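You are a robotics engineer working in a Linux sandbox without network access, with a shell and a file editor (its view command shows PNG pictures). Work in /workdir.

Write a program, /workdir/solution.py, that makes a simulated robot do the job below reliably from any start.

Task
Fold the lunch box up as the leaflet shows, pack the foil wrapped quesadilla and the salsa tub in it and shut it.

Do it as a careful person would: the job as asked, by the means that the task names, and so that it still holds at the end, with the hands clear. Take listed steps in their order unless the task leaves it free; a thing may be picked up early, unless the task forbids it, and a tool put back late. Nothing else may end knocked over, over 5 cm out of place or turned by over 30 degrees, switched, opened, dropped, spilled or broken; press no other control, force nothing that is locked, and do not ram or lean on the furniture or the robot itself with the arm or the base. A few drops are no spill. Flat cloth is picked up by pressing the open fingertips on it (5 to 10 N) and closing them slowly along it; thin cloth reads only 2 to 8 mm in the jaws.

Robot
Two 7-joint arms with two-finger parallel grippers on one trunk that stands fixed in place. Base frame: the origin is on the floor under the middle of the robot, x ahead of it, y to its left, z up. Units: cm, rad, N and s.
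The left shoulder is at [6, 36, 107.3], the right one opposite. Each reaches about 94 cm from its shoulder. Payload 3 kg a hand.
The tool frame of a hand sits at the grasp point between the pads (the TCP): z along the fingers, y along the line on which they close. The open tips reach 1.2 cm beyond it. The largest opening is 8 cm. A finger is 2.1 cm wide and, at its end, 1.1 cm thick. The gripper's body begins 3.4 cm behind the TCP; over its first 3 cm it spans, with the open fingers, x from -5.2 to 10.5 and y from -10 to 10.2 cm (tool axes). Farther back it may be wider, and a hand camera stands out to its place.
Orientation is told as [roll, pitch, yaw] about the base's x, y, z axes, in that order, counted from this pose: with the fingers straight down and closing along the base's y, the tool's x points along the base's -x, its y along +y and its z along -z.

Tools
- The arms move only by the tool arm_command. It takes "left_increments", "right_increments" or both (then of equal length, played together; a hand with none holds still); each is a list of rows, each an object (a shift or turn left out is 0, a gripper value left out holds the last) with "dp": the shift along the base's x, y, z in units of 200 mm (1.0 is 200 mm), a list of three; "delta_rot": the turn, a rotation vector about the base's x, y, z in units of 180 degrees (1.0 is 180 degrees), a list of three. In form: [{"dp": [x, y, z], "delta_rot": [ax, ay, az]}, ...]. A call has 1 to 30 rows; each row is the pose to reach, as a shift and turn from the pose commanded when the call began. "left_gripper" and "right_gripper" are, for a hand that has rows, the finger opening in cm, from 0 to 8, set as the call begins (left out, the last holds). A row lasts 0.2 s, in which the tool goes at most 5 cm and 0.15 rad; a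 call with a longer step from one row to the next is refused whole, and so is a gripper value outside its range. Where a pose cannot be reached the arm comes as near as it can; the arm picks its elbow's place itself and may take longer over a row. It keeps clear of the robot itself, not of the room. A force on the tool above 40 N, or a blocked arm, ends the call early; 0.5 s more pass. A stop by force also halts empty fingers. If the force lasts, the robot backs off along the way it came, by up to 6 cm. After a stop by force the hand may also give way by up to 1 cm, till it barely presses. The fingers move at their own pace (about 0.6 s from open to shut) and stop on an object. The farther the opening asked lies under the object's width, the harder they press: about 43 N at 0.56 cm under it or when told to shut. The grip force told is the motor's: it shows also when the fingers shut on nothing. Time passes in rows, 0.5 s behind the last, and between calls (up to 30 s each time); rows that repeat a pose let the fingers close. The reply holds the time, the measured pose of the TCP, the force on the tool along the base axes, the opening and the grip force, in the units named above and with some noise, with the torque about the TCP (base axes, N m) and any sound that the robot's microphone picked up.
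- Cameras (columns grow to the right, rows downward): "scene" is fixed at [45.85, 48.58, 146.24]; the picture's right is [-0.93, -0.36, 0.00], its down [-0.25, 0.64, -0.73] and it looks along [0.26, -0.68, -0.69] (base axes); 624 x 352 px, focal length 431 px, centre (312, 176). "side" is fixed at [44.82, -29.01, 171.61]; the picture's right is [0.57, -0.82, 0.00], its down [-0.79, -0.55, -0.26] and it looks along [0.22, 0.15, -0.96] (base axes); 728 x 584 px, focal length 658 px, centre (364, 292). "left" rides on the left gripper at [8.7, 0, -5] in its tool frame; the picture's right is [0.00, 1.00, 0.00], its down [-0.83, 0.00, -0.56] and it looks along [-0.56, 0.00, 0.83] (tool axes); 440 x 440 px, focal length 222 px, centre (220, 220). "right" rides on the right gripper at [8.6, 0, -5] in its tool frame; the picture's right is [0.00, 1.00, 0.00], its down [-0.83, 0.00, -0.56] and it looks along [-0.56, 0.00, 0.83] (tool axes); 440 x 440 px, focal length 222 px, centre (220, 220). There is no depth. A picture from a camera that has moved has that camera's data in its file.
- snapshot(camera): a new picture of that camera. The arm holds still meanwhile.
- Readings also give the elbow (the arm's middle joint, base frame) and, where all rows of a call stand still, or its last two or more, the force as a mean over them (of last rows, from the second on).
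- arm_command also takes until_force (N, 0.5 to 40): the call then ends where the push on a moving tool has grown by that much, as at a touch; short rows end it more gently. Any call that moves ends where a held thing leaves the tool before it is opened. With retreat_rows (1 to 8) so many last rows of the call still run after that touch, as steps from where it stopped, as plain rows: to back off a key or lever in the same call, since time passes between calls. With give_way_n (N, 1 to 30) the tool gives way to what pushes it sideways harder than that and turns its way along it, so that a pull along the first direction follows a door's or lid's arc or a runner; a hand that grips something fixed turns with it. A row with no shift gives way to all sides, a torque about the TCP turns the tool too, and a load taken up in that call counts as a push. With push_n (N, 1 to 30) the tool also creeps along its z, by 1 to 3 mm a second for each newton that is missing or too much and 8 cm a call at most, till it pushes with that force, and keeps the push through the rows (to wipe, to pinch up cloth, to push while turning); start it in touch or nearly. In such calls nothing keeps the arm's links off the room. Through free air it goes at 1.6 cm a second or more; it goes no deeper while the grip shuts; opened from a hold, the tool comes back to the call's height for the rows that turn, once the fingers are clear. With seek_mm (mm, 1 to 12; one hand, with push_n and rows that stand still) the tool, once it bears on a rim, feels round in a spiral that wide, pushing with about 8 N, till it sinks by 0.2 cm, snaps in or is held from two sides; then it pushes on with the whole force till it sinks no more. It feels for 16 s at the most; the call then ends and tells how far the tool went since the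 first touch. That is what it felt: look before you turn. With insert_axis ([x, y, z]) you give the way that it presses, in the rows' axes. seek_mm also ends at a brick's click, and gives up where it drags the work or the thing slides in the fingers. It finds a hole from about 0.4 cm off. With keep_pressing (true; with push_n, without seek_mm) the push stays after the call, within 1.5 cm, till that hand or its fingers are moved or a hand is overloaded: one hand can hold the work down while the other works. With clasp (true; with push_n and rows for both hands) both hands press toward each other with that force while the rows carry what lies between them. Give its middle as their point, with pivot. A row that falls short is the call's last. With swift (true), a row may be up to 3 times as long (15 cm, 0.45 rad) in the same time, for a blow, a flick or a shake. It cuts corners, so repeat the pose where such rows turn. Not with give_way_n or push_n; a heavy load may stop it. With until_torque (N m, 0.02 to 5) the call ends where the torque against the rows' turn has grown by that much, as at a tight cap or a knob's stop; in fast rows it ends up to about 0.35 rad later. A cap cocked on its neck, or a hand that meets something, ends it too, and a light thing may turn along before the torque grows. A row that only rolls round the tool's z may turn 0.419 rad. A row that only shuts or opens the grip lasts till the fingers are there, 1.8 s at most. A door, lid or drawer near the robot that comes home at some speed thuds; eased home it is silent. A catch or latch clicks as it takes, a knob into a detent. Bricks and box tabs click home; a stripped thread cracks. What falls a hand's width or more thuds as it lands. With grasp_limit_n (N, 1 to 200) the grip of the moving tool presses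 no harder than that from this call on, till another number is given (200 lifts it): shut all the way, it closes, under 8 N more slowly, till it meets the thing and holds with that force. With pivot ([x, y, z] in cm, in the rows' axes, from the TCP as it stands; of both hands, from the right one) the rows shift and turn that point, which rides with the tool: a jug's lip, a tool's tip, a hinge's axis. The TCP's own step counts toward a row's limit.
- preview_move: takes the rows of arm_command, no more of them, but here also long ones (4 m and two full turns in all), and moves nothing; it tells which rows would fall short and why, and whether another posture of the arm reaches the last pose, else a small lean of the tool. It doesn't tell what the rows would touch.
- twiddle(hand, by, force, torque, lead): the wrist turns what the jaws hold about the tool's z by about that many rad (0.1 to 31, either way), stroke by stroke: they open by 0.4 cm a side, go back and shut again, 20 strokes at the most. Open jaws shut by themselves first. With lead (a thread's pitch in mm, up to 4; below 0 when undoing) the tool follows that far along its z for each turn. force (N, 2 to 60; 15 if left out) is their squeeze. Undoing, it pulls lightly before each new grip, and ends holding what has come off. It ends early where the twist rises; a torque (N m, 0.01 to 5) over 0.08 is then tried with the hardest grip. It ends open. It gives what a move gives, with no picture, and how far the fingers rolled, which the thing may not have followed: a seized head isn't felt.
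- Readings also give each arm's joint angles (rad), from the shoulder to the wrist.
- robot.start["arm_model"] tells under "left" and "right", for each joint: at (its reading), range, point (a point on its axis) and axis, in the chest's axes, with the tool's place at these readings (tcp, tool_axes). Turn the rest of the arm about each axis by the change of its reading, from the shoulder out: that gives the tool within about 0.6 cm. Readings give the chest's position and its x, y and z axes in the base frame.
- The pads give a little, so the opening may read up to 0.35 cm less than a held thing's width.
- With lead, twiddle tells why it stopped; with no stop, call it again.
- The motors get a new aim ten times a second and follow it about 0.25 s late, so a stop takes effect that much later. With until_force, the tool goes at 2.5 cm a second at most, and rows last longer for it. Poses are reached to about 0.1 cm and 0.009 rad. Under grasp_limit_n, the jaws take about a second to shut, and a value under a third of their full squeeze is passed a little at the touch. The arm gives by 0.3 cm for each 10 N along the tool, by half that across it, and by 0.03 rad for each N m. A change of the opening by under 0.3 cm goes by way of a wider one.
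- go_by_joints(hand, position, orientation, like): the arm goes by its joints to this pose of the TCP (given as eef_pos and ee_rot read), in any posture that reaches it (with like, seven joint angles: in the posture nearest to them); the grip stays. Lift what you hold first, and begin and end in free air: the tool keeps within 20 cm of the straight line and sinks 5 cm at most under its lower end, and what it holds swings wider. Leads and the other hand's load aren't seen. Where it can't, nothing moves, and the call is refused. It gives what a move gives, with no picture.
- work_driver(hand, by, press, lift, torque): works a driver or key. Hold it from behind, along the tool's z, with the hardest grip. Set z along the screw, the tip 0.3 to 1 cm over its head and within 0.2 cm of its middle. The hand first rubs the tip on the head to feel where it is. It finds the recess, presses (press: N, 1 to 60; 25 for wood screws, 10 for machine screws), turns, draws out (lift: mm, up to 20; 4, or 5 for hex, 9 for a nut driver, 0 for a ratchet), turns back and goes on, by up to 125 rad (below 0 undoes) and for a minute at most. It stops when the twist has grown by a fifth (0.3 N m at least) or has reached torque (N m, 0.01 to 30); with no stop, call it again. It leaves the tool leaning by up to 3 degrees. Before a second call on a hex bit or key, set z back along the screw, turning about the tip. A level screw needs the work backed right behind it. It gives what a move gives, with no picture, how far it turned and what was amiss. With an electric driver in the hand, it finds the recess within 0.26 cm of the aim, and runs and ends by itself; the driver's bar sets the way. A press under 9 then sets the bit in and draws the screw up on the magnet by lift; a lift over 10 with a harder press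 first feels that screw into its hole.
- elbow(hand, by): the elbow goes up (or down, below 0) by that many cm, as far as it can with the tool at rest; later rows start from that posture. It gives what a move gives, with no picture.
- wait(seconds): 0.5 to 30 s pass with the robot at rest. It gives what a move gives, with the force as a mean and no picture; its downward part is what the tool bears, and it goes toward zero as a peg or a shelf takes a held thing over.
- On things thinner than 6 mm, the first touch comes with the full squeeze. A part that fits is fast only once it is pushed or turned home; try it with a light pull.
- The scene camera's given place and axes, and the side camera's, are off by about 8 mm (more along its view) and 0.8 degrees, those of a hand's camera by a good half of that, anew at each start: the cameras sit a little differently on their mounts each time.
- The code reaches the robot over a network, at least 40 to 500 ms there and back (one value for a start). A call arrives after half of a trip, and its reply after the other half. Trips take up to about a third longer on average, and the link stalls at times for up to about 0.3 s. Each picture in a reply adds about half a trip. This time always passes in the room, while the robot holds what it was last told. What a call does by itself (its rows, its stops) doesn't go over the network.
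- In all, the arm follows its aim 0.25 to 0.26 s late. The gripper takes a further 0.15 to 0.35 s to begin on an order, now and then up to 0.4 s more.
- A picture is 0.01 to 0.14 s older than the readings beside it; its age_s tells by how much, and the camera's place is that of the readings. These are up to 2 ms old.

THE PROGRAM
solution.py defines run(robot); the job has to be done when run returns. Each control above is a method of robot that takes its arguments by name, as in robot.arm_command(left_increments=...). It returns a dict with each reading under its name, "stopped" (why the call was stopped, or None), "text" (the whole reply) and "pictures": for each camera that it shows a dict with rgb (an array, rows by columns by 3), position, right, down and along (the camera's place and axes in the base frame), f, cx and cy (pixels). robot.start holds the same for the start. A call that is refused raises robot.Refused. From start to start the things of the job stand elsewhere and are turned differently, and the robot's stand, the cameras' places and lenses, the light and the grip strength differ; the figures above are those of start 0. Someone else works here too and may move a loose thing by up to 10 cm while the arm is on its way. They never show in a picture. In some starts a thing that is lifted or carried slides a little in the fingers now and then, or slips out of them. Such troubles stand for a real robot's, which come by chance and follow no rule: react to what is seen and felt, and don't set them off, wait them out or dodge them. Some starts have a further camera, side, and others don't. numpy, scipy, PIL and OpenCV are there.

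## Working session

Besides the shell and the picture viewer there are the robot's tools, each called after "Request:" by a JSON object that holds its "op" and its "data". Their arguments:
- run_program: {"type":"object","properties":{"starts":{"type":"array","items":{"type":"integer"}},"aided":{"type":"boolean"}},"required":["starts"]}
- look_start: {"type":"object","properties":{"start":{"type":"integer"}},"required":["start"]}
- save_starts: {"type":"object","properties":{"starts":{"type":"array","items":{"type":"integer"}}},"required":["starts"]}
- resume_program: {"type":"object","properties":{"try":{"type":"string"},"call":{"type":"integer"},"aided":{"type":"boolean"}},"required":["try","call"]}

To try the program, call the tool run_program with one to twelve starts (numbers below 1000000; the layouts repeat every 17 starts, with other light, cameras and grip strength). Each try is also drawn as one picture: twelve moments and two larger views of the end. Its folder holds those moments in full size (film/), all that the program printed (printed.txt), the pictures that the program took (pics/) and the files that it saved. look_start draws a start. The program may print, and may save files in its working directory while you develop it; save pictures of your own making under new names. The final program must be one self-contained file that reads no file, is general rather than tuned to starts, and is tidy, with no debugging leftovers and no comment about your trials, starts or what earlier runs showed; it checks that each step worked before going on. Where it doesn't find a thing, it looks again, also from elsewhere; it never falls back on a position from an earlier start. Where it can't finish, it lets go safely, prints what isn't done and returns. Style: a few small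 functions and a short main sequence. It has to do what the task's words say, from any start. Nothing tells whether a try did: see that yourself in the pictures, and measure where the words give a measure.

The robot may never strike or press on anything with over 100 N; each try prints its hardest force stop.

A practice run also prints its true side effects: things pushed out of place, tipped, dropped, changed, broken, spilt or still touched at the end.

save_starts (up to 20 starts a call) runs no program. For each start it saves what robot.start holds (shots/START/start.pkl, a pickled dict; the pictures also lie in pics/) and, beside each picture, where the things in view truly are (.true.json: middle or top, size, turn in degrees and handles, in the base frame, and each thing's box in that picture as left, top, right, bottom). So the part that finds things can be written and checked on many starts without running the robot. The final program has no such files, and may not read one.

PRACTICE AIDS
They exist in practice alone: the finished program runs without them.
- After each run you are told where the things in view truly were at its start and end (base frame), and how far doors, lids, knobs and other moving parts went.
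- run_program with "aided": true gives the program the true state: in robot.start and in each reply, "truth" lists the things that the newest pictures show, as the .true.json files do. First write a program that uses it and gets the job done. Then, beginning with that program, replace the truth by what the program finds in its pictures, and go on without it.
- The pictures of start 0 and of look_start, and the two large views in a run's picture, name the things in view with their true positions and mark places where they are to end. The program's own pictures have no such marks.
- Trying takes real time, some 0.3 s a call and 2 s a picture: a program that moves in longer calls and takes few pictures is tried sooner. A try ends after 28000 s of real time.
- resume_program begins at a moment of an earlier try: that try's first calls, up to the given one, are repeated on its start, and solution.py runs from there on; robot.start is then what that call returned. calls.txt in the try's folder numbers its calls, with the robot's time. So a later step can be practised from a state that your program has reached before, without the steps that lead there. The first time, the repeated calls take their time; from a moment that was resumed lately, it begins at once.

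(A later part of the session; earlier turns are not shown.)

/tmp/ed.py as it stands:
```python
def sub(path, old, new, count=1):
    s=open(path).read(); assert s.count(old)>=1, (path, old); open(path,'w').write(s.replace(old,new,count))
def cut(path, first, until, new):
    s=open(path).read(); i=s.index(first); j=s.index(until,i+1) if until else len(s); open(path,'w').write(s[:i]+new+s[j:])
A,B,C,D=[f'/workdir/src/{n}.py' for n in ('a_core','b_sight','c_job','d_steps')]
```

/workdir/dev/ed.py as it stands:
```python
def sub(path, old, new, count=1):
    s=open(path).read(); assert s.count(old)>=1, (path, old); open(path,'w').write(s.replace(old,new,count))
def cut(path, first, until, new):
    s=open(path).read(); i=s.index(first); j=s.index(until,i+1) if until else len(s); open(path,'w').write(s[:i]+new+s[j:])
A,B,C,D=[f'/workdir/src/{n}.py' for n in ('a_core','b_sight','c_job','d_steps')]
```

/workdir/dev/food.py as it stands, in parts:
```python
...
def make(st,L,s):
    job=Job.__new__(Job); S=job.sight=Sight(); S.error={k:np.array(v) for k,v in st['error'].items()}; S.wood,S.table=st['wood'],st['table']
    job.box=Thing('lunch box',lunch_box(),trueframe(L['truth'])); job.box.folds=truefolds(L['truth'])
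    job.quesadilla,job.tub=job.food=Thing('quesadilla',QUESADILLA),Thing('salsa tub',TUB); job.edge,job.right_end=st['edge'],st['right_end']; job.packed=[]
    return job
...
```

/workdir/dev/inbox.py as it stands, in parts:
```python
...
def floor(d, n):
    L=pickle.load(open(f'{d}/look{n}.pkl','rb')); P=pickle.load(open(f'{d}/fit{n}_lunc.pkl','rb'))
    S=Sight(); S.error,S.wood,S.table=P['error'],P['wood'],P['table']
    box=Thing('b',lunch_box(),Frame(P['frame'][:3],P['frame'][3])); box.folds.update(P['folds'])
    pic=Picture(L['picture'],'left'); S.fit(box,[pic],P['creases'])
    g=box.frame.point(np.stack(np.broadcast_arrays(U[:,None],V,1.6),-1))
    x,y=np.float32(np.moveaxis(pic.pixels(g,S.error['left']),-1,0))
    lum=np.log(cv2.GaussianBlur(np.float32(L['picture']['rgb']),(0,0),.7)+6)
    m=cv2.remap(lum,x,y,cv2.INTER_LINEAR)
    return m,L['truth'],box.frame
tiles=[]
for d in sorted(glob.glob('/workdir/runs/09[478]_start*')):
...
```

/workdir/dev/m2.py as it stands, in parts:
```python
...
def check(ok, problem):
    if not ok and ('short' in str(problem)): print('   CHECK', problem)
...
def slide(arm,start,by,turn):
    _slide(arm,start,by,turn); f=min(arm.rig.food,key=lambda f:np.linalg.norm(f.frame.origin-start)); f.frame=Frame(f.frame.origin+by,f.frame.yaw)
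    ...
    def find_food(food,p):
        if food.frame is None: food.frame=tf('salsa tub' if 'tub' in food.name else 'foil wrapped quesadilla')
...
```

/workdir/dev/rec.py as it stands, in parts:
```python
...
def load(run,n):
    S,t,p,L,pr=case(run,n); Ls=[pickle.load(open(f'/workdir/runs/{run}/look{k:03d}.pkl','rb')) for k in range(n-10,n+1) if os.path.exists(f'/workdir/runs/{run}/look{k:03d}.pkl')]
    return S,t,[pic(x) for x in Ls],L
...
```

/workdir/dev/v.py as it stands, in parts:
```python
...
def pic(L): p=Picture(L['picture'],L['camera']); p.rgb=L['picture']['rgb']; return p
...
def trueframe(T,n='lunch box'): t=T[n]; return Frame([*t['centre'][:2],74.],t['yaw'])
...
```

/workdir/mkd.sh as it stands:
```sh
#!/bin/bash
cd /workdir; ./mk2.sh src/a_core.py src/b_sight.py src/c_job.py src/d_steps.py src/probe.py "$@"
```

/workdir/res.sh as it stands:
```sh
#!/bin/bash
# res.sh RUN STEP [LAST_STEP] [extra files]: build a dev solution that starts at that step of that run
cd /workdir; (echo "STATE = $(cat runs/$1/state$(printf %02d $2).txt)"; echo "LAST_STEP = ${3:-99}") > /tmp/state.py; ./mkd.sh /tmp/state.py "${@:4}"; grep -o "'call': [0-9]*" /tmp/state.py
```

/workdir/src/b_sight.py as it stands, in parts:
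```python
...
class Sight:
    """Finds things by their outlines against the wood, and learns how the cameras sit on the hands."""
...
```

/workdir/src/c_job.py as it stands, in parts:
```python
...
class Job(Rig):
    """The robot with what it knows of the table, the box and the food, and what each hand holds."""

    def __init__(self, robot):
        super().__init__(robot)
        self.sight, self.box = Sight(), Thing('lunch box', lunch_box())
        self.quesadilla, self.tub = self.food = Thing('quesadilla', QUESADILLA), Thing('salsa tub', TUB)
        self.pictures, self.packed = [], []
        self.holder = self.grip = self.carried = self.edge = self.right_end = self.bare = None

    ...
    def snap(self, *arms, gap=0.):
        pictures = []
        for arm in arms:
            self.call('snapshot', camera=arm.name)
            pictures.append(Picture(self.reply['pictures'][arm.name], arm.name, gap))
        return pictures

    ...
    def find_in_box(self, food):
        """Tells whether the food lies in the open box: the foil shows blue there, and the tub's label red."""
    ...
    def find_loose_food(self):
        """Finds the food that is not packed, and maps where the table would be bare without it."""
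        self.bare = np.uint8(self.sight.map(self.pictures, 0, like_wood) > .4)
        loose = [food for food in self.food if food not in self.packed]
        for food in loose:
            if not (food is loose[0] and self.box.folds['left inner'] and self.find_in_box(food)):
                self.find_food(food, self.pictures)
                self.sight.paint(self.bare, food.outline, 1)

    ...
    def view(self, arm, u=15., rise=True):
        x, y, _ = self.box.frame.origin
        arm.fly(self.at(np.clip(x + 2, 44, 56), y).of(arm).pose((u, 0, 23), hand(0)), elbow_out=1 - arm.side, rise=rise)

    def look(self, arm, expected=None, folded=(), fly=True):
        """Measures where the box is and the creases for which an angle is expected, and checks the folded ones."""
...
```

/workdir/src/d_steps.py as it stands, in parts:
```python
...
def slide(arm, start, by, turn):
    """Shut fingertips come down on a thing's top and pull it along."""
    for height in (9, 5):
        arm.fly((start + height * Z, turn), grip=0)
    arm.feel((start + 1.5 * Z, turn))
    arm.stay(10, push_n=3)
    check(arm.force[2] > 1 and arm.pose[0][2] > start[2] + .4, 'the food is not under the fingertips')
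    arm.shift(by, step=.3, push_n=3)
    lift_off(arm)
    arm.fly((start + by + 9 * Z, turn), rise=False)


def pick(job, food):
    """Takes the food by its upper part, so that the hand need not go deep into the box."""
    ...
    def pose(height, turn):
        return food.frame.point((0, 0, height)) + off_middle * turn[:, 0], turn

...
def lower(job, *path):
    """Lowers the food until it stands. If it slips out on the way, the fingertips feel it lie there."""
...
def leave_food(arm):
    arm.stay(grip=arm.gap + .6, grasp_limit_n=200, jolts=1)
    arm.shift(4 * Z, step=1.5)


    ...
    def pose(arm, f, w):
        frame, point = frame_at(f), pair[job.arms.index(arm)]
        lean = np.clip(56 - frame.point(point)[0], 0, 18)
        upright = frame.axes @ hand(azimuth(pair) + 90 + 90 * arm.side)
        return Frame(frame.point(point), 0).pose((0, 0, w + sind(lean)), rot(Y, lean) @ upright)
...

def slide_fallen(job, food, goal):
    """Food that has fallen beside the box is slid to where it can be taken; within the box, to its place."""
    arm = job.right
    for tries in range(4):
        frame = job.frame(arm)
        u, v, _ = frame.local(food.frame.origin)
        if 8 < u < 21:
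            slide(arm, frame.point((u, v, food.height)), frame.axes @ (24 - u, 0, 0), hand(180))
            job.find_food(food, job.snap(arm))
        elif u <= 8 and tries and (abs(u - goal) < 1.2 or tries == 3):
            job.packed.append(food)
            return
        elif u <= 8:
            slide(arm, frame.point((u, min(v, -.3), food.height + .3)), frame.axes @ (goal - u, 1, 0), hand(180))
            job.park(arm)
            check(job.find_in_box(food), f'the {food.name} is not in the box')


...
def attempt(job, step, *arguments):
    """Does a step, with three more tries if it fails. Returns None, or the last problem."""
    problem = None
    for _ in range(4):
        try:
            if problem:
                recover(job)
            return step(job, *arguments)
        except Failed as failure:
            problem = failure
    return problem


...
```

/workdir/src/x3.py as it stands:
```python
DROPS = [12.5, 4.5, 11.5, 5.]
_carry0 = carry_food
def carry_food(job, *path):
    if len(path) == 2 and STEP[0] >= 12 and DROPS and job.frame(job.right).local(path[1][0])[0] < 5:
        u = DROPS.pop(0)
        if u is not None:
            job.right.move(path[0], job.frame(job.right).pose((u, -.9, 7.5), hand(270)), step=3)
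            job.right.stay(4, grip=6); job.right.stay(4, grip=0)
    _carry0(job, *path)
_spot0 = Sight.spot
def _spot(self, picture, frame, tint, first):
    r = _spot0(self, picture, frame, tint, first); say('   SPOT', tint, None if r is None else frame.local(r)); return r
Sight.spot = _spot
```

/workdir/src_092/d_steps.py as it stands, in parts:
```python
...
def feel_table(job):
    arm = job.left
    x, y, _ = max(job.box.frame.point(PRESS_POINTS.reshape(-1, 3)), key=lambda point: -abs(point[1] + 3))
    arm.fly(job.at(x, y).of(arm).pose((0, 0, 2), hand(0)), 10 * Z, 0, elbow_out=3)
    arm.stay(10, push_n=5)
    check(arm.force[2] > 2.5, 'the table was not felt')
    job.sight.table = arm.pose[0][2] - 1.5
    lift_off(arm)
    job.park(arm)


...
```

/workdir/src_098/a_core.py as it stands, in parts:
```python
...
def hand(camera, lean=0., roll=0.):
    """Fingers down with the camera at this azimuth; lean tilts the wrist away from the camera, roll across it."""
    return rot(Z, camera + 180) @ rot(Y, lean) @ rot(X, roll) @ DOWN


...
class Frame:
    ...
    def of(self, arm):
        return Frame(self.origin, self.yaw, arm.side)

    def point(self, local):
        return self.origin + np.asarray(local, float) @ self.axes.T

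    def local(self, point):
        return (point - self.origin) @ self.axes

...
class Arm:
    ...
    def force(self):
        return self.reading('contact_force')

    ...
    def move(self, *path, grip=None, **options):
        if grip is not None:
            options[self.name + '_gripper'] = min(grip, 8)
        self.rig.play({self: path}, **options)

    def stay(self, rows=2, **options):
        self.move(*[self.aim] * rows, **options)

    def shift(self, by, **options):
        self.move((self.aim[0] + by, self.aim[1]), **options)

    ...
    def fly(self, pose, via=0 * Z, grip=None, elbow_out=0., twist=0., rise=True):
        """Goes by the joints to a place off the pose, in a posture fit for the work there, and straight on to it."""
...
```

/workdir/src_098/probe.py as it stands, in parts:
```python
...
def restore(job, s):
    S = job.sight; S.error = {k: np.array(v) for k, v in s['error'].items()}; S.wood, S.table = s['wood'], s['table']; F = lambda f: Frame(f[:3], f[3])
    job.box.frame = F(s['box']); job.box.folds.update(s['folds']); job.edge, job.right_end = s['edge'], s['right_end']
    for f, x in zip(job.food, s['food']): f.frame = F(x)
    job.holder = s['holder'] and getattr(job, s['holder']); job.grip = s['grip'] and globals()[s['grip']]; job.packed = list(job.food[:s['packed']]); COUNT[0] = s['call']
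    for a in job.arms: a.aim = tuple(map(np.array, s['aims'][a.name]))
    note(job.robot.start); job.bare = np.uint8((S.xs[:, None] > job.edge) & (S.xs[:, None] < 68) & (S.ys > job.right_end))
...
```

```bash
cd /workdir; sed -E 's/\?//g; s/the commanded pose.*\|/|/; s/\| (BW|FW).*@/@/; s/ T\[41.6[^]]*\]-?[0-9]*//' runs/100_start82/log.txt | grep -vE "survey|clear_hands|pick|still_there|recover:7 (ques|salsa|lunch)" | grep -E "slide|SPOT|FAILED|STOP|==|pack:1[2-9]|lower|leave_food" | head -90 | cut -c1-170
```

```text
== 12 pack t 658.7
[391] pack:12 r[12.5 -0.7 8.7] F[0.9 -0.1 -0.1] g4.47 @48.1,-4.9,-90 Q[48.3, -17.4, 81.6]0
[392] pack:12 r[12.4 -0.7 8.7] F[-0.1 -0.4 -1.3] g5.93 @48.1,-4.9,-90 Q[48.3, -17.3, 74.8]0
[393] pack:12 r[12.5 -0.7 8.7] F[0.3 -0.1 0.9] g0.01 @48.1,-4.9,-90 Q[48.3, -17.3, 74.8]0
[394] pack:12 r[15.0 -0.7 8.7] F[1.2 0.5 0.5] g0.01 @48.1,-4.9,-90 Q[48.3, -17.3, 74.8]0
   FAILED check:2 the quesadilla slipped out
   SPOT (-1, 0, 1) None
[426] slide:3 r[24.0 1.9 29.2] F[-0.2 -0.5 0.4] g0.03 @48.1,-4.9,-90 Q[48.3, -17.3, 74.8]0
[427] slide:3 r[12.4 0.1 10.7] F[-1.0 0.0 -0.7] g0.03 @48.1,-4.9,-90 Q[48.3, -17.3, 74.8]0
[428] slide:3 r[12.3 0.1 6.7] F[0.6 0.8 0.9] g0.03 @48.1,-4.9,-90 Q[48.3, -17.3, 74.8]0
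[429] slide:4 r[12.5 0.1 3.1] F[0.0 0.0 0.7] g0.03 @48.1,-4.9,-90 Q[48.3, -17.3, 74.8]0
[430] slide:5 r[12.4 0.2 2.9] F[-1.1 -1.6 2.9] g0.03 @48.1,-4.9,-90 Q[48.3, -17.3, 74.8]0
[431] slide:7 r[19.9 -0.3 2.0] F[0.4 -0.4 -0.1] g0.03 @48.0,-6.3,-88 Q[48.4, -20.2, 74.8]-1
[432] slide:7 r[22.6 -0.4 1.2] F[-1.8 -0.8 1.9] g0.03 @48.0,-6.3,-88 Q[48.4, -20.2, 74.8]-1
[433] slide:8 r[22.6 -0.3 2.7] F[-0.4 0.3 -0.5] g0.03 @48.0,-6.3,-88 Q[48.4, -20.2, 74.8]-1
[434] slide:9 r[22.6 -0.4 10.6] F[-0.1 -0.1 0.1] g0.03 @48.0,-6.3,-88 Q[48.4, -20.2, 74.8]-1
[435] slide_fallen:8 @48.0,-6.3,-88 Q[48.4, -20.2, 74.8]-1
   FIT slide_fallen:8 quesadilla q=0.79 err [-0.22 -0.15 -0.02] 4.6 prior [ 0.  -0.2]
[436] slide:3 r[14.0 -0.3 10.6] F[-0.1 -0.8 -0.3] g0.03 @48.0,-6.3,-88 Q[48.4, -20.2, 74.8]-1
[437] slide:3 r[14.0 -0.3 6.7] F[-0.2 0.8 0.2] g0.03 @48.0,-6.3,-88 Q[48.4, -20.2, 74.8]-1
[438] slide:4 r[14.1 -0.4 3.1] F[-0.4 0.1 -0.8] g0.03 @48.0,-6.3,-88 Q[48.4, -20.2, 74.8]-1
[439] slide:5 r[14.0 -0.4 3.0] F[-1.3 -0.9 3.5] g0.03 @48.0,-6.3,-88 Q[48.4, -20.2, 74.8]-1
[440] slide:7 r[22.3 -0.4 2.9] F[-1.4 -0.5 2.6] g0.03 @48.3,-6.6,-89 Q[48.6, -26.2, 74.8]-1
[441] slide:8 r[22.3 -0.4 4.4] F[-0.3 -0.5 -0.1] g0.03 @48.3,-6.6,-89 Q[48.6, -26.2, 74.8]-1
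[442] slide:9 r[22.2 -0.4 10.7] F[0.8 0.5 -0.1] g0.03 @48.3,-6.6,-89 Q[48.6, -26.2, 74.8]-1
[443] slide_fallen:8 @48.3,-6.6,-89 Q[48.6, -26.2, 74.8]-1
   FIT slide_fallen:8 quesadilla q=0.85 err [-0.15 -0.07 -0.02] -0.1 prior [-0.2  0.2]
[458] pack:12 r[4.7 -0.9 8.6] F[0.6 0.2 -0.3] g4.43 @48.3,-6.6,-89 Q(4.7,0.1,7.5)
[459] pack:12 r[4.7 -0.9 8.6] F[0.4 0.5 0.3] g6.04 @48.3,-6.6,-89 Q(4.7,0.1,1.1)
[460] pack:12 r[4.7 -0.9 8.6] F[0.1 0.1 0.5] g0.00 @48.3,-6.6,-89 Q(4.7,0.1,1.1)
[461] pack:12 r[15.0 -0.6 8.5] F[-0.5 0.0 0.1] g0.00 @48.3,-6.6,-89 Q(4.7,0.1,1.1)
   FAILED check:2 the quesadilla slipped out
   SPOT (-1, 0, 1) [3.74 2.86 1.8 ]
[492] slide:3 r[22.4 1.3 29.2] F[0.4 -0.8 0.1] g0.01 @48.3,-6.6,-89 Q(4.7,0.1,1.1)
[493] slide:3 r[3.7 -0.1 11.0] F[-0.4 0.0 1.0] g0.01 @48.3,-6.6,-89 Q(4.7,0.1,1.1)
[494] slide:3 l[17.5 2.4 24.2] F[1.0 0.4 0.6] g7.97 r[3.7 -0.1 7.0] F[-0.7 -0.3 0.1] g0.01 @48.3,-6.6,-89 Q(4.7,0.1,1.1)
[495] slide:4 r[3.7 -0.1 3.5] F[1.0 -0.5 -0.1] g0.01 @48.3,-6.6,-89 Q(4.7,0.1,1.1)
[496] slide:5 r[3.7 -0.1 3.1] F[0.9 -1.4 3.3] g0.01 @48.3,-6.6,-89 Q(4.7,0.1,1.1)
[497] slide:7 r[-0.0 0.3 3.1] F[2.0 -0.6 3.2] g0.01 @48.7,-4.2,-90 Q(1.4,0.6,1.1)
[498] slide:8 r[0.0 0.3 4.7] F[-0.9 -0.6 0.1] g0.01 @48.7,-4.2,-90 Q(1.4,0.6,1.1)
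[499] slide:9 r[-0.1 0.4 11.0] F[0.1 -0.0 0.6] g0.01 @48.7,-4.2,-90 Q(1.4,0.6,1.1)
[500] slide_fallen:14 l[15.4 2.3 24.2] F[12.8 0.6 7.1] g7.97 r[0.5 0.5 23.9] F[13.1 0.1 -7.5] g0.01 @48.7,-4.2,-90 Q(1.4,0.6,1.1)
[501] slide_fallen:14 l[15.1 1.7 24.2] F[-0.1 0.1 -0.4] g7.97 r[28.8 3.3 24.2] F[-0.2 0.7 0.3] g0.01 @48.7,-4.2,-90 Q(1.4,0.6,1.1)
[502] slide_fallen:15 @48.7,-4.2,-90 Q(1.4,0.6,1.1)
[503] slide_fallen:15 @48.7,-4.2,-90 Q(1.4,0.6,1.1)
   FIT slide_fallen:15 lunch box q=0.84 err [-0.07  0.15 -0.02] -0.3 prior [ 2.35 -0.28]
[504] slide_fallen:15 @48.7,-4.2,-90 Q(1.4,0.6,1.1)
   SPOT (-1, 0, 1) [1.37 3.08 1.8 ]
[505] slide:3 r[5.4 1.9 11.0] F[-0.1 0.1 -0.1] g0.01 @46.8,0.0,-92 tilt2 Q(1.5,0.7,1.3)
[506] slide:3 r[5.3 1.6 7.0] F[0.4 -0.3 0.7] g0.01 @47.0,-0.1,-91 tilt5 Q(1.4,0.6,1.5)
[507] slide:4 r[5.3 0.9 3.5] F[-0.1 -0.2 0.1] g0.01 @47.5,-0.3,-89 tilt3 Q(1.4,0.7,1.4)
[508] slide:5 r[5.4 0.6 2.3] F[0.2 0.7 0.9] g0.01 @47.9,-0.2,-90 tilt2 Q(1.4,0.6,1.3)
   FAILED check:2 the food is not under the fingertips
   SPOT (-1, 0, 1) [1.17 2.95 1.8 ]
[541] slide:3 r[28.8 1.7 29.2] F[0.1 -0.5 -0.1] g0.00 @48.3,-0.2,-90 Q(1.5,0.5,1.1)
[542] slide:3 l[17.4 2.2 24.2] F[-0.5 -0.3 0.8] g7.97 r[1.2 -0.1 11.0] F[-0.3 -0.4 0.1] g0.00 @48.3,-0.2,-90 Q(1.5,0.5,1.1)
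[543] slide:3 r[1.2 -0.1 7.0] F[-0.6 1.2 -0.2] g0.00 @48.3,-0.2,-90 Q(1.5,0.5,1.1)
[544] slide:4 r[1.2 -0.2 3.4] F[-0.1 0.2 -0.2] g0.00 @48.3,-0.2,-90 Q(1.5,0.5,1.1)
[545] slide:5 r[1.2 -0.1 3.1] F[0.5 0.4 3.1] g0.00 @48.3,-0.2,-90 Q(1.5,0.5,1.1)
[546] slide:7 r[-1.1 0.4 3.1] F[1.2 -2.0 4.4] g0.00 @48.7,1.0,-91 Q(0.7,0.8,1.1)
[547] slide:8 r[-1.2 0.3 4.7] F[0.4 -0.5 0.3] g0.00 @48.8,1.0,-91 Q(0.6,0.7,1.1)
[548] slide:9 r[-1.2 0.3 11.0] F[0.0 -0.4 0.6] g0.00 @48.8,1.0,-91 Q(0.6,0.7,1.1)
[549] slide_fallen:14 l[16.7 1.5 24.5] F[12.2 1.1 5.7] g7.97 r[-0.7 0.5 23.9] F[12.0 -0.4 -6.4] g0.00 @48.8,1.0,-91 Q(0.6,0.7,1.1)
[550] slide_fallen:14 l[16.3 1.4 24.2] F[-0.3 0.8 0.1] g7.97 r[33.9 3.8 24.2] F[0.6 0.3 0.5] g0.00 @48.8,1.0,-91 Q(0.6,0.7,1.1)
[551] slide_fallen:15 @48.8,1.0,-91 Q(0.6,0.7,1.1)
[552] slide_fallen:15 @48.8,1.0,-91 Q(0.6,0.7,1.1)
   FIT slide_fallen:15 lunch box q=0.88 err [ 0.03  0.1  -0.02] 1.0 prior [ 1.25 -0.33]
[553] slide_fallen:15 @48.8,1.0,-91 Q(0.6,0.7,1.1)
   SPOT (-1, 0, 1) [0.72 3.02 1.8 ]
[554] slide:3 r[0.7 -0.2 11.0] F[0.5 -1.0 0.0] g0.00 @48.8,1.0,-91 Q(0.6,0.7,1.1)
[555] slide:3 r[0.8 -0.1 7.0] F[0.3 0.0 0.1] g0.00 @48.8,1.0,-91 Q(0.6,0.7,1.1)
[556] slide:4 r[0.8 -0.3 3.5] F[0.0 -0.3 -0.2] g0.00 @48.8,1.0,-91 Q(0.6,0.7,1.1)
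[557] slide:5 r[0.8 -0.2 3.1] F[0.0 -0.6 2.6] g0.00 @48.8,1.0,-91 Q(0.6,0.7,1.1)
[558] slide:7 r[-1.0 0.3 3.1] F[1.6 -0.7 4.2] g0.00 @49.3,2.4,-91 Q(0.3,0.8,1.1)
[559] slide:8 r[-1.0 0.2 4.6] F[0.4 0.6 -0.3] g0.00 @49.3,2.4,-91 Q(0.3,0.7,1.1)
[560] slide:9 r[-1.0 0.3 11.0] F[0.4 -0.1 0.4] g0.00 @49.3,2.4,-91 Q(0.3,0.7,1.1)
[561] slide_fallen:14 l[15.2 1.3 26.5] F[0.8 -1.1 -0.6] g7.97 r[-0.1 0.3 20.2] F[-1.8 2.4 1.7] g0.00 @49.3,2.4,-91 Q(0.3,0.7,1.1)
   STOP stopped in row 3 (left hand): the force on the tool passed its limit at 45 N (the readings are from after the stop) (hand on the o | 
   FAILED check:2 stopped in row 3 (left hand): the force on the tool passed its limit at 45 N (the readings are from after the stop) (hand on the other arm); the command
```

```bash
cd /workdir; python3 - <<'EOF'
exec(open('/workdir/dev/ed.py').read())
sub(D,"""    arm.stay(10, push_n=3)
    check(arm.force[2] > 1 and""","""    arm.stay(10, push_n=5)
    check(arm.force[2] > 1 and""")
sub(D,"arm.shift(by, step=.3, push_n=3)","arm.shift(by, step=.3, push_n=5)")
cut(D,"def slide_fallen(job, food, goal):","HINGE = ",'''def slide_fallen(job, food):
    """Slides fallen food to where it can be taken again or, within the box, to the nearer of the two places."""
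    arm, turn = job.right, hand(270)
    for tries in range(4):
        frame = job.frame(arm)
        u, v, _ = frame.local(food.frame.origin)
        if u < 8 and (1.8 < abs(u) < 3.2 or tries == 3):
            job.packed[food] = np.sign(u)
        if u > 21 or food in job.packed:
            return
        arm.fly(frame.pose((22, -2, 10), turn), grip=0)
        if u < 8:
            top, by = (u, min(v, -.3), food.height + .3), 1.6 * (2.5 * np.sign(u) - u)
        else:
            top, by = (u - .5, v, food.height), 7
        slide(arm, frame.point(top), frame.axes @ (by, 0, 0), frame.axes @ turn)
        arm.move(frame.pose((22, -2, 10), turn))
        if not job.find_in_box(food):
            job.find_food(food, job.snap(arm))


def pack(job, food):
    """The quesadilla goes right up to the back wall, which leaves room for the tuck flap in front of it."""
    arm, (u, v, w) = job.right, (2.1, .1, 1.2) if food is job.quesadilla else (2.5, -.3, 2.3)
    u *= -job.packed.get(job.quesadilla, 1)
    job.view(job.left, 17.5)
    slide_fallen(job, food)
    if food in job.packed:
        return
    pick(job, food)
    turn = hand(270)
    carry_food(job, job.frame(arm).pose((20, -1, 4), turn))
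    frame = job.look(job.left, fly=False).of(arm)
    carry_food(job, *[frame.pose(place, turn) for place in ((15, -.9, 7.5), (u, -.9, 7.5))])
    lower(job, *[frame.pose(place, turn) for place in ((u, -.9, w + .6), (u, v, w + .5), (u, v, w))])
    job.packed[food] = np.sign(u)
    leave_food(arm)
    arm.move(frame.pose((u, -2, 9), turn), frame.pose((22, -3, 9), turn))


''')
sub(C,"self.pictures, self.packed = [], []","self.pictures, self.packed = [], {}")
sub(C,'''"""The robot with what it knows of the table, the box and the food, and what each hand holds."""''','''"""The robot with what it knows of the table, the box, the side in it of each packed food, and what it holds."""''')
sub('/workdir/src/probe.py',"job.packed = list(job.food[:s['packed']])","job.packed = dict(zip(job.food[:s['packed']], (-1, 1)))")
EOF
grep -n "packed" dev/m2.py; sed -i 's/^DROPS = .*/DROPS = [11.5, 5.0, 11.5, None]/' src/x3.py
./mkd.sh && python3 dev/m2.py 0 12 13 | tail -5; ./res.sh 098_start82 12 99 src/x3.py
```

```text
0 12 pack 20 calls 27 s
    0 lower:3<pack:13 r bbox/LID=0.1;
    0 leave_food:2<pack:15 r bbox/LID=0.1;
0 13 pack 20 calls 26 s
right end -53 total 381 548
'call': 375
```

Request:
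{"op": "resume_program", "data": {"try": "098_start82", "call": 375, "aided": true}}

```text
start 82: the program ran to its end; ended at 984 s after 172 calls; force stops 0; side effects: none; picture: runs/101_start82/film.png
truly, at the start (base frame, cm): lunch box middle [46.8, -7.0, 74.1], turned -74.0 degrees; foil wrapped quesadilla middle [40.9, -37.6, 74.8], turned -6.0 degrees; lunch box inside top [47.2, -6.9, 74.3], turned -74.0 degrees; salsa tub middle [51.3, -33.1, 75.0], turned -116.0 degrees; lunch box left back ear middle [51.3, 5.0, 74.1], turned to 0.0 degrees (shut 90.0, open 0.0); lunch box left outer wall middle [43.8, 3.5, 74.1], turned to -0.0 degrees (shut 90.0, open 0.0); lunch box left wall top middle [43.0, 6.3, 74.1], turned to 0.0 degrees (shut 90.0, open 0.0); lunch box left inner wall middle [42.2, 9.0, 74.1], turned to 0.0 degrees (shut 90.0, open 0.0); lunch box back wall middle [54.3, -4.8, 74.1], turned to -0.0 degrees (shut 90.0, open 0.0); lunch box left lid wing middle [59.3, 6.0, 74.1], turned to 0.0 degrees (shut 90.0, open 0.0); lunch box left front ear middle [36.6, 0.8, 74.1], turned to -0.0 degrees (shut 90.0, open 0.0); lunch box lid middle [61.7, -2.7, 74.1], turned to -0.0 degrees (shut 90.0, open 0.0); lunch box front wall middle [39.4, -9.1, 74.1], turned to 0.0 degrees (shut 90.0, open 0.0); red lid middle [50.6, 21.2, 75.2], turned 90.0 degrees; green lid middle [41.8, 21.2, 75.2], turned 90.0 degrees; lunch box right back ear middle [57.0, -14.7, 74.1], turned to 0.0 degrees (shut 90.0, open 0.0)
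truly, at the end (base frame, cm): lunch box middle [47.9, -10.5, 74.1], turned -87.0 degrees; foil wrapped quesadilla middle [48.0, -15.5, 75.1], turned 4.0 degrees; lunch box inside top [48.3, -10.5, 74.3], turned -87.0 degrees; salsa tub middle [41.6, -43.0, 75.0], turned -116.0 degrees; lunch box right lid wing middle [54.3, -19.2, 84.4], turned to 0.6 degrees (shut 90.0, open 0.0); lunch box tuck flap middle [54.2, -10.1, 91.6], turned to 0.9 degrees (shut 90.0, open 0.0); lunch box right wall top middle [48.4, -18.5, 79.3], turned to 90.3 degrees (shut 90.0, open 0.0); lunch box lid middle [53.7, -10.1, 84.3], turned to -0.1 degrees (shut 90.0, open 0.0); lunch box right outer wall middle [48.4, -18.8, 76.7], turned to 89.4 degrees (shut 90.0, open 0.0); lunch box left lid wing middle [53.2, -1.1, 84.4], turned to -0.7 degrees (shut 90.0, open 0.0); lunch box right inner wall middle [48.3, -18.1, 76.7], turned to 88.9 degrees (shut 90.0, open 0.0); lunch box right front ear middle [45.3, -18.7, 76.7], turned to 89.4 degrees (shut 90.0, open 0.0); lunch box right back ear middle [51.5, -18.3, 76.7], turned to 89.4 degrees (shut 90.0, open 0.0); lunch box front wall middle [42.5, -10.8, 76.7], turned to 86.7 degrees (shut 90.0, open 0.0); lunch box back wall middle [53.3, -10.2, 76.7], turned to 86.6 degrees (shut 90.0, open 0.0); lunch box left wall top middle [47.4, -2.5, 79.2], turned to 92.2 degrees (shut 90.0, open 0.0)
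truly, parts that move: lunch box left back ear turns from 90 (shut) to 0 (open) degrees: 0 at the start, 0 to 89.4 on the way, 89.4 at the end; lunch box left outer wall turns from 90 (shut) to 0 (open) degrees: -0 at the start, -0 to 89.4 on the way, 89.4 at the end; lunch box left wall top turns from 90 (shut) to 0 (open) degrees: 0 at the start, 0 to 92.2 on the way, 92.2 at the end; lunch box left inner wall turns from 90 (shut) to 0 (open) degrees: 0 at the start, 0 to 87 on the way, 87 at the end; lunch box back wall turns from 90 (shut) to 0 (open) degrees: -0 at the start, -0 to 86.6 on the way, 86.6 at the end; lunch box left lid wing turns from 90 (shut) to 0 (open) degrees: 0 at the start, -0.7 to 0 on the way, -0.7 at the end; lunch box left front ear turns from 90 (shut) to 0 (open) degrees: -0 at the start, -0 to 89.4 on the way, 89.4 at the end; lunch box lid turns from 90 (shut) to 0 (open) degrees: -0 at the start, -0.1 to -0 on the way, -0.1 at the end
Stopped: the quesadilla slipped out. Not done: pack, pack, fold wings, shut lid
```

```bash
cd /workdir; sed -E 's/\?//g; s/the commanded pose.*\|/|/; s/\| (BW|FW).*@/@/; s/ T\[41.6[^]]*\]-?[0-9]*//' runs/101_start82/log.txt | grep -vE "survey|clear_hands|pick|still_there|recover:7 (ques|salsa|lunch)|slide:[349] " | grep -E "slide:|SPOT|FAILED|STOP|==|lower|leave_food" | head -70 | cut -c1-150; tail -1 runs/101_start82/log.txt
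```

```text
== 12 pack t 658.7
   FAILED check:2 the quesadilla slipped out
   SPOT (-1, 0, 1) None
   FAILED check:2 the quesadilla is not in sight
   SPOT (-1, 0, 1) None
[456] slide:5 r[10.9 0.1 2.8] F[-0.0 -2.9 4.0] g0.01 @48.1,-4.9,-90 Q[48.2, -16.4, 74.8]1
[457] slide:7 r[14.0 -0.1 2.9] F[-1.8 1.0 4.6] g0.01 @47.7,-8.8,-87 tilt22 Q[48.3, -23.2, 74.8]0
[458] slide:8 r[12.7 -0.1 4.1] F[0.7 -0.2 0.2] g0.01 @47.8,-10.1,-88 Q[48.3, -23.3, 74.8]0
   FAILED check:2 the box is not as expected
   SPOT (-1, 0, 1) None
[498] slide:5 r[12.6 -0.0 2.9] F[-0.1 -2.3 6.2] g0.00 @47.8,-10.1,-88 Q[48.3, -23.3, 74.8]0
[499] slide:7 r[19.1 -0.3 2.9] F[-2.3 0.6 5.1] g0.00 @47.9,-10.5,-87 Q[48.7, -28.1, 74.8]0
[500] slide:8 r[19.3 -0.3 4.3] F[-0.7 -0.3 0.1] g0.00 @47.9,-10.5,-87 Q[48.6, -28.2, 74.8]0
   SPOT (-1, 0, 1) None
[511] slide:5 r[17.4 -0.5 2.8] F[-0.1 -2.0 4.2] g0.00 @47.9,-10.5,-87 Q[48.6, -28.2, 74.8]0
[512] slide:7 r[24.2 -0.4 2.9] F[-2.2 -0.4 6.3] g0.00 @47.9,-10.5,-87 Q[49.1, -34.7, 74.8]-1
[513] slide:8 r[24.3 -0.4 4.3] F[0.8 0.7 -0.7] g0.00 @47.9,-10.5,-87 Q[49.1, -34.8, 74.8]-1
   SPOT (-1, 0, 1) None
   FAILED check:2 the quesadilla slipped out
[547] clear_hands:17 r[15.4 -0.5 24.0] F[-0.3 -0.1 -0.4] g0.03 | BW=87 FW=87 LBE=89? LFE=89? LIW=87? LOW=89? LWT=92 RBE=89 RFE=89 RIW=89 ROW=89 RWT=90 @47.9,-10.5,-87 Q(5.0,-0.2,1.1) T[41.6, -43.0, 75.0]-116
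```

```bash
cd /workdir; cat dev/food.py | head -40; grep "FIT recover:7 ques" runs/101_start82/log.txt | head -5 | cut -c1-100; python3 -c "
exec(open('src/a_core.py').read()); print(hand(270,0,15)[:,2])"
```

```text
"""offline check of find_food on all close pictures and surveys"""
import sys; sys.path.insert(0,'/workdir/dev')
exec(open('/workdir/dev/v.py').read()); exec(open('/workdir/src/c_job.py').read())
import os
def cases(runs):
    for d in sorted(sum([glob.glob(f'/workdir/runs/{r}_start*') for r in runs],[])):
        if not os.path.exists(d+'/state01.txt'): continue
        st=eval(open(d+'/state01.txt').read()); log=open(d+'/log.txt').read()
        steps=[(int(m[1]),int(m[2])) for m in re.finditer(r'== (\d+) .*\n\[(\d+)\]',log)]
        for f in sorted(glob.glob(d+'/look*.pkl')):
            n=int(f[-7:-4]); L=pickle.load(open(f,'rb'))
            if not L['where'].startswith(('pick','set_aside')): continue
            s=max([a for a,b in steps if b<=n],default=0)
            if s in (1,2,12,13): yield d,n,s,st,L
def make(st,L,s):
    job=Job.__new__(Job); S=job.sight=Sight(); S.error={k:np.array(v) for k,v in st['error'].items()}; S.wood,S.table=st['wood'],st['table']
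    job.box=Thing('lunch box',lunch_box(),trueframe(L['truth'])); job.box.folds=truefolds(L['truth'])
    job.quesadilla,job.tub=job.food=Thing('quesadilla',QUESADILLA),Thing('salsa tub',TUB); job.edge,job.right_end=st['edge'],st['right_end']; job.packed=[]
    return job
if __name__=='__main__':
    bad=tot=0
    for d,n,s,st,L in cases(sys.argv[1].split(',')):
        job=make(st,L,s); k=0 if s in(1,12) else 1; food=job.food[k]; names=('foil wrapped quesadilla','salsa tub'); T=trueframe(L['truth'],names[k])
        for f,nm in zip(job.food,names): f.frame=trueframe(L['truth'],nm)
        food.frame=Frame(T.origin+(3,4,0),T.yaw+20)
        out=[]; s0,f0=job.sight.search,job.sight.fit
        def search(*a,**kw): r=s0(*a,**kw); out.append(f's{r[0]:.2f}@{np.linalg.norm((r[1].origin-T.origin)[:2]):.0f}'); return r
        def fit(*a,**kw): r=f0(*a,**kw); out.append(f'q{r:.2f}'); return r
        job.sight.search,job.sight.fit=search,fit
        try: job.find_food(food,[pic(L)]); e=np.linalg.norm((food.frame.origin-T.origin)[:2])
        except Failed: e=99
        tot+=1; bad+=e>.4
        if e>.4 or len(out)>2 or any(float(o[1:5])<(.7 if o[0]=="q" else .45) for o in out): print(os.path.basename(d),n,food.name,f'e={e:.2f}',*out)
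    print(bad,'bad of',tot)
   FIT recover:7 quesadilla q=0.63 err [-0.06  0.05 -0.02] -1.0 prior [-0.2  0. ]
   FIT recover:7 quesadilla q=0.05 err [ 33.98 -31.83  -0.02] 19.7 prior [ 34.05 -31.8 ]
   FIT recover:7 quesadilla q=0.00 err [ 42.1  -29.14  -0.02] 19.0 prior [ 42.1  -29.14]
   FIT recover:7 quesadilla q=0.00 err [46.14 -4.01 -0.02] 119.0 prior [46.14 -4.01]
   FIT recover:7 quesadilla q=0.64 err [-0.06  0.05 -0.02] -1.1 prior [-0.2  0. ]
[-2.58819045e-01  8.62040589e-17 -9.65925826e-01]
```

```bash
cd /workdir; cat > dev/food3.py <<'EOF'
"""surveys: all pictures against the right camera's alone"""
import sys; sys.argv=['','']; __name__='x'
exec(open('/workdir/dev/food.py').read())
res={0:[],1:[]}
for d in sorted(glob.glob('/workdir/runs/09[789]_start*')+glob.glob('/workdir/runs/10[01]_start*')):
    sts=sorted(glob.glob(d+'/state*.txt')); st=eval(open(sts[min(1,len(sts)-1)]).read())
    Ls=[pickle.load(open(f,'rb')) for f in sorted(glob.glob(d+'/look*.pkl'))]; Ls=[L for L in Ls if L['where'].startswith('survey')]
    for i in range(0,len(Ls)-7,8):
        g=Ls[i:i+8]; L=g[-1]; names=('foil wrapped quesadilla','salsa tub')
        if not all(n in L['truth'] for n in names): continue
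        o=f'{os.path.basename(d)} {i//8}'; show=False
        for mode in (0,1):
            job=make(st,L,0); pics=[pic(x) for x in g if not mode or x['camera']=='right']
            for food,nm in zip(job.food,names):
                T=trueframe(L['truth'],nm)
                if np.abs(job.box.frame.local(T.origin)[:2]).max()<7: continue
                qs=[]; f0=Sight.fit
                job.sight.fit=lambda *a,**k: qs.append(f0(job.sight,*a,**k)) or qs[-1]
                try: job.find_food(food,pics); e=np.linalg.norm((food.frame.origin-T.origin)[:2])
                except Failed: e=99
                res[mode].append((e,max(qs))); o+=f' | {mode}{food.name[0]} e{e:.1f} q'+','.join(f'{q:.2f}' for q in qs); show|=e>.6 or max(qs)<.78
        if show: print(o)
for m in res: r=np.array(res[m]); print(m,len(r),'bad',(r[:,0]>.8).sum(),'q pct',np.percentile(r[:,1],[0,10,50]).round(2),'e',np.percentile(r[:,0],[50,90]).round(2))
EOF
python3 dev/food3.py
```

```text
098_start79 1 | 0q e0.2 q0.71,0.58,0.29,0.17 | 0s e0.1 q0.94 | 1q e0.1 q0.96 | 1s e0.1 q0.94
098_start79 2 | 0q e0.2 q0.77 | 0s e0.1 q0.94 | 1q e0.1 q0.96 | 1s e0.1 q0.94
098_start79 3 | 0q e0.1 q0.77 | 0s e0.1 q0.94 | 1q e0.1 q0.96 | 1s e0.1 q0.94
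099_start82 0 | 0q e0.1 q0.70,0.05,0.00,0.00 | 0s e0.1 q0.95 | 1q e0.1 q0.97 | 1s e0.1 q0.95
099_start82 1 | 0q e0.1 q0.67,0.05,0.00,0.00 | 0s e0.1 q0.95 | 1q e0.1 q0.97 | 1s e0.1 q0.95
099_start82 2 | 0q e0.1 q0.71,0.05,0.00,0.00 | 0s e0.1 q0.95 | 1q e0.1 q0.97 | 1s e0.1 q0.95
100_start82 0 | 0q e0.1 q0.70,0.04,0.00,0.00 | 0s e0.1 q0.95 | 1q e0.1 q0.97 | 1s e0.1 q0.95
101_start82 0 | 0q e99.0 q0.63,0.05,0.00,0.00 | 0s e0.1 q0.95 | 1q e0.1 q0.90 | 1s e0.1 q0.95
101_start82 1 | 0q e0.1 q0.64,0.04,0.00,0.00 | 0s e0.1 q0.95 | 1q e0.1 q0.90 | 1s e0.1 q0.95
0 88 bad 1 q pct [0.63 0.82 0.95] e [0.11 0.17]
1 88 bad 0 q pct [0.86 0.93 0.96] e [0.11 0.16]
```

```bash
cd /workdir; python3 - <<'EOF'
exec(open('/workdir/dev/ed.py').read())
sub(C,"                self.find_food(food, self.pictures)\n","                self.find_food(food, [picture for picture in self.pictures if picture.camera == 'right'])\n")
sub(D,"""            top, by = (u, min(v, -.3), food.height + .3), 1.6 * (2.5 * np.sign(u) - u)
        else:
            top, by = (u - .5, v, food.height), 7
        slide(arm, frame.point(top), frame.axes @ (by, 0, 0), frame.axes @ turn)
""","""            top, by, roll = (u, min(v, -.3), food.height + .3), 1.6 * (2.5 * np.sign(u) - u), 0
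        else:
            top, by, roll = (u + .3, v, food.height + .3), min(24 - u, 9), 18
        slide(arm, frame.point(top), frame.axes @ (by, 0, 0), frame.axes @ hand(270, 0, roll))
""")
sub(D,"with three more tries if it fails","with five more tries if it fails")
sub(D,"""    problem = None
    for _ in range(4):""","""    problem = None
    for _ in range(6):""")
EOF
sed -i 's/^DROPS = .*/DROPS = [11.0, 5.0, 11.5, None]/' src/x3.py; ./res.sh 098_start82 12 99 src/x3.py
```

```text
'call': 375
```

Request:
{"op": "resume_program", "data": {"try": "098_start82", "call": 375, "aided": true}}

```text
start 82: the program ran to its end; ended at 983 s after 193 calls; force stops 0; side effects: none; picture: runs/102_start82/film.png
truly, at the start (base frame, cm): lunch box middle [46.8, -7.0, 74.1], turned -74.0 degrees; foil wrapped quesadilla middle [40.9, -37.6, 74.8], turned -6.0 degrees; lunch box inside top [47.2, -6.9, 74.3], turned -74.0 degrees; salsa tub middle [51.3, -33.1, 75.0], turned -116.0 degrees; lunch box left back ear middle [51.3, 5.0, 74.1], turned to 0.0 degrees (shut 90.0, open 0.0); lunch box left outer wall middle [43.8, 3.5, 74.1], turned to -0.0 degrees (shut 90.0, open 0.0); lunch box left wall top middle [43.0, 6.3, 74.1], turned to 0.0 degrees (shut 90.0, open 0.0); lunch box left inner wall middle [42.2, 9.0, 74.1], turned to 0.0 degrees (shut 90.0, open 0.0); lunch box back wall middle [54.3, -4.8, 74.1], turned to -0.0 degrees (shut 90.0, open 0.0); lunch box left lid wing middle [59.3, 6.0, 74.1], turned to 0.0 degrees (shut 90.0, open 0.0); lunch box left front ear middle [36.6, 0.8, 74.1], turned to -0.0 degrees (shut 90.0, open 0.0); lunch box lid middle [61.7, -2.7, 74.1], turned to -0.0 degrees (shut 90.0, open 0.0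); lunch box front wall middle [39.4, -9.1, 74.1], turned to 0.0 degrees (shut 90.0, open 0.0); red lid middle [50.6, 21.2, 75.2], turned 90.0 degrees; green lid middle [41.8, 21.2, 75.2], turned 90.0 degrees; lunch box right back ear middle [57.0, -14.7, 74.1], turned to 0.0 degrees (shut 90.0, open 0.0)
truly, at the end (base frame, cm): lunch box middle [48.1, -4.9, 74.1], turned -90.0 degrees; foil wrapped quesadilla middle [48.1, -9.9, 75.1], turned 1.0 degrees; lunch box inside top [48.5, -4.9, 74.3], turned -90.0 degrees; salsa tub middle [41.6, -43.0, 75.0], turned -116.0 degrees; lunch box tuck flap middle [54.4, -4.8, 91.6], turned to 0.9 degrees (shut 90.0, open 0.0); lunch box left lid wing middle [54.0, 4.2, 84.4], turned to -0.7 degrees (shut 90.0, open 0.0); lunch box lid middle [54.0, -4.8, 84.3], turned to -0.0 degrees (shut 90.0, open 0.0); lunch box left wall top middle [48.1, 3.2, 79.2], turned to 92.2 degrees (shut 90.0, open 0.0); lunch box left outer wall middle [48.1, 3.5, 76.7], turned to 89.4 degrees (shut 90.0, open 0.0); lunch box right lid wing middle [54.0, -13.9, 84.4], turned to 0.6 degrees (shut 90.0, open 0.0); lunch box left inner wall middle [48.1, 2.8, 76.7], turned to 87.0 degrees (shut 90.0, open 0.0); red lid middle [50.6, 21.2, 75.2], turned 90.0 degrees; green lid middle [41.8, 21.2, 75.2], turned 90.0 degrees; lunch box back wall middle [53.5, -4.8, 76.7], turned to 86.6 degrees (shut 90.0, open 0.0); sour cream cup middle [50.6, 29.8, 75.7], turned 90.0 degrees; lunch box front wall middle [42.7, -4.9, 76.7], turned to 86.8 degrees (shut 90.0, open 0.0)
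truly, parts that move: lunch box left back ear turns from 90 (shut) to 0 (open) degrees: 0 at the start, 0 to 89.4 on the way, 89.4 at the end; lunch box left outer wall turns from 90 (shut) to 0 (open) degrees: -0 at the start, -0 to 89.4 on the way, 89.4 at the end; lunch box left wall top turns from 90 (shut) to 0 (open) degrees: 0 at the start, 0 to 92.2 on the way, 92.2 at the end; lunch box left inner wall turns from 90 (shut) to 0 (open) degrees: 0 at the start, 0 to 87 on the way, 87 at the end; lunch box back wall turns from 90 (shut) to 0 (open) degrees: -0 at the start, -0 to 86.6 on the way, 86.6 at the end; lunch box left lid wing turns from 90 (shut) to 0 (open) degrees: 0 at the start, -0.7 to 0 on the way, -0.7 at the end; lunch box left front ear turns from 90 (shut) to 0 (open) degrees: -0 at the start, -0 to 89.4 on the way, 89.4 at the end; lunch box lid turns from 90 (shut) to 0 (open) degrees: -0 at the start, -0 to -0 on the way, -0 at the end
Stopped: the quesadilla is not in sight. Not done: pack, pack, fold wings, shut lid
```

```bash
cd /workdir; sed -E 's/\?//g; s/the commanded pose.*\|/|/; s/\| (BW|FW).*@/@/; s/ T\[41.6[^]]*\]-?[0-9]*//' runs/102_start82/log.txt | grep -vE "survey|clear_hands|pick|still_there|recover:7 (ques|salsa|lunch)|slide:[349] " | grep -E "slide:|SPOT|FAILED|STOP|==|lower|leave_food" | head -70 | cut -c1-150; tail -1 runs/102_start82/log.txt
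```

```text
== 12 pack t 658.7
   FAILED check:2 the quesadilla slipped out
   SPOT (-1, 0, 1) None
[430] slide:5 r[15.9 0.1 3.1] F[-0.5 -0.7 6.9] g0.00 @48.1,-4.9,-90 Q[48.3, -20.6, 74.8]0
[431] slide:7 r[24.0 0.3 3.1] F[0.5 -0.2 8.7] g0.00 @48.1,-4.9,-90 Q[48.4, -28.7, 74.8]0
[432] slide:8 r[24.1 0.2 4.4] F[-0.3 0.0 0.1] g0.00 @48.1,-4.9,-90 Q[48.4, -28.7, 74.8]0
   SPOT (-1, 0, 1) None
   FAILED check:2 the quesadilla slipped out
   SPOT (-1, 0, 1) None
   FAILED check:2 the quesadilla is not in sight
   SPOT (-1, 0, 1) None
   FAILED check:2 the quesadilla is not in sight
   SPOT (-1, 0, 1) None
   FAILED check:2 the quesadilla is not in sight
   SPOT (-1, 0, 1) None
   FAILED check:2 the quesadilla is not in sight
[568] clear_hands:17 | BW=87 FW=87? LBE=89 LFE=89 LIW=87 LOW=89 LWT=92 RBE=89? RFE=89? RIW=89? ROW=89? RWT=90? @48.1,-4.9,-90 Q(5.0,-0.0,1.1) T[41.6, -43.0, 75.0]-116
```

```bash
cd /workdir; cat > /tmp/t.py <<'EOF'
s=open('/workdir/dev/inbox.py').read()
exec(s[:s.index('tiles=[]')])
rows=[]
for d in ('100_start82','102_start82'):
  d='/workdir/runs/'+d
  for f in sorted(glob.glob(d+'/look*.pkl')):
    L=pickle.load(open(f,'rb')); n=f[-7:-4]
    if L['camera']=='left' and not L['where'].startswith('survey') and os.path.exists(f'{d}/fit{n}_lunc.pkl'):
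        m,t,fr=floor(d,n); q=fr.local(np.array(t['foil wrapped quesadilla']['centre']))
        c=m[...,2]-m[...,0]; c=np.maximum(c-np.median(c),0); soft=cv2.GaussianBlur(c,(0,0),4,borderType=cv2.BORDER_CONSTANT)
        print(d[-11:],n,q.round(1),soft.max().round(3)); rows.append(np.vstack([np.exp(m).clip(0,255),np.dstack([c*2500]*3).clip(0,255)])); last=L
t=np.uint8(np.hstack(rows[:11])); W=Image.new('RGB',(1160,620)); W.paste(Image.fromarray(t).resize((t.shape[1]*3,t.shape[0]*3),0),(0,0)); W.paste(Image.fromarray(np.uint8(last['picture']['rgb'])[170:320,140:290]).resize((300,300)),(0,312)); W.save('/tmp/v3.png')
EOF
python3 /tmp/t.py
```

```text
100_start82 390 [20.  -0.4  4.1] 0.004
100_start82 423 [12.4 -0.1  0.8] 0.003
100_start82 457 [18.3 -0.5  4.2] 0.004
100_start82 489 [ 4.8 -0.1  1.1] 0.021
100_start82 503 [1.5 0.5 1.1] 0.036
100_start82 538 [1.5 0.3 1.1] 0.055
100_start82 552 [0.6 0.6 1.1] 0.033
102_start82 389 [19.9 -0.7  4.1] 0.005
102_start82 422 [15.8 -0.3  0.8] 0.004
102_start82 436 [23.9 -0.1  0.8] 0.004
102_start82 452 [20.  -0.   4.2] 0.005
102_start82 484 [ 5.1 -0.1  1.1] 0.016
102_start82 509 [ 5.1 -0.2  1.1] 0.014
102_start82 534 [ 5.1 -0.2  1.1] 0.013
102_start82 559 [ 5.1 -0.1  1.1] 0.016
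```

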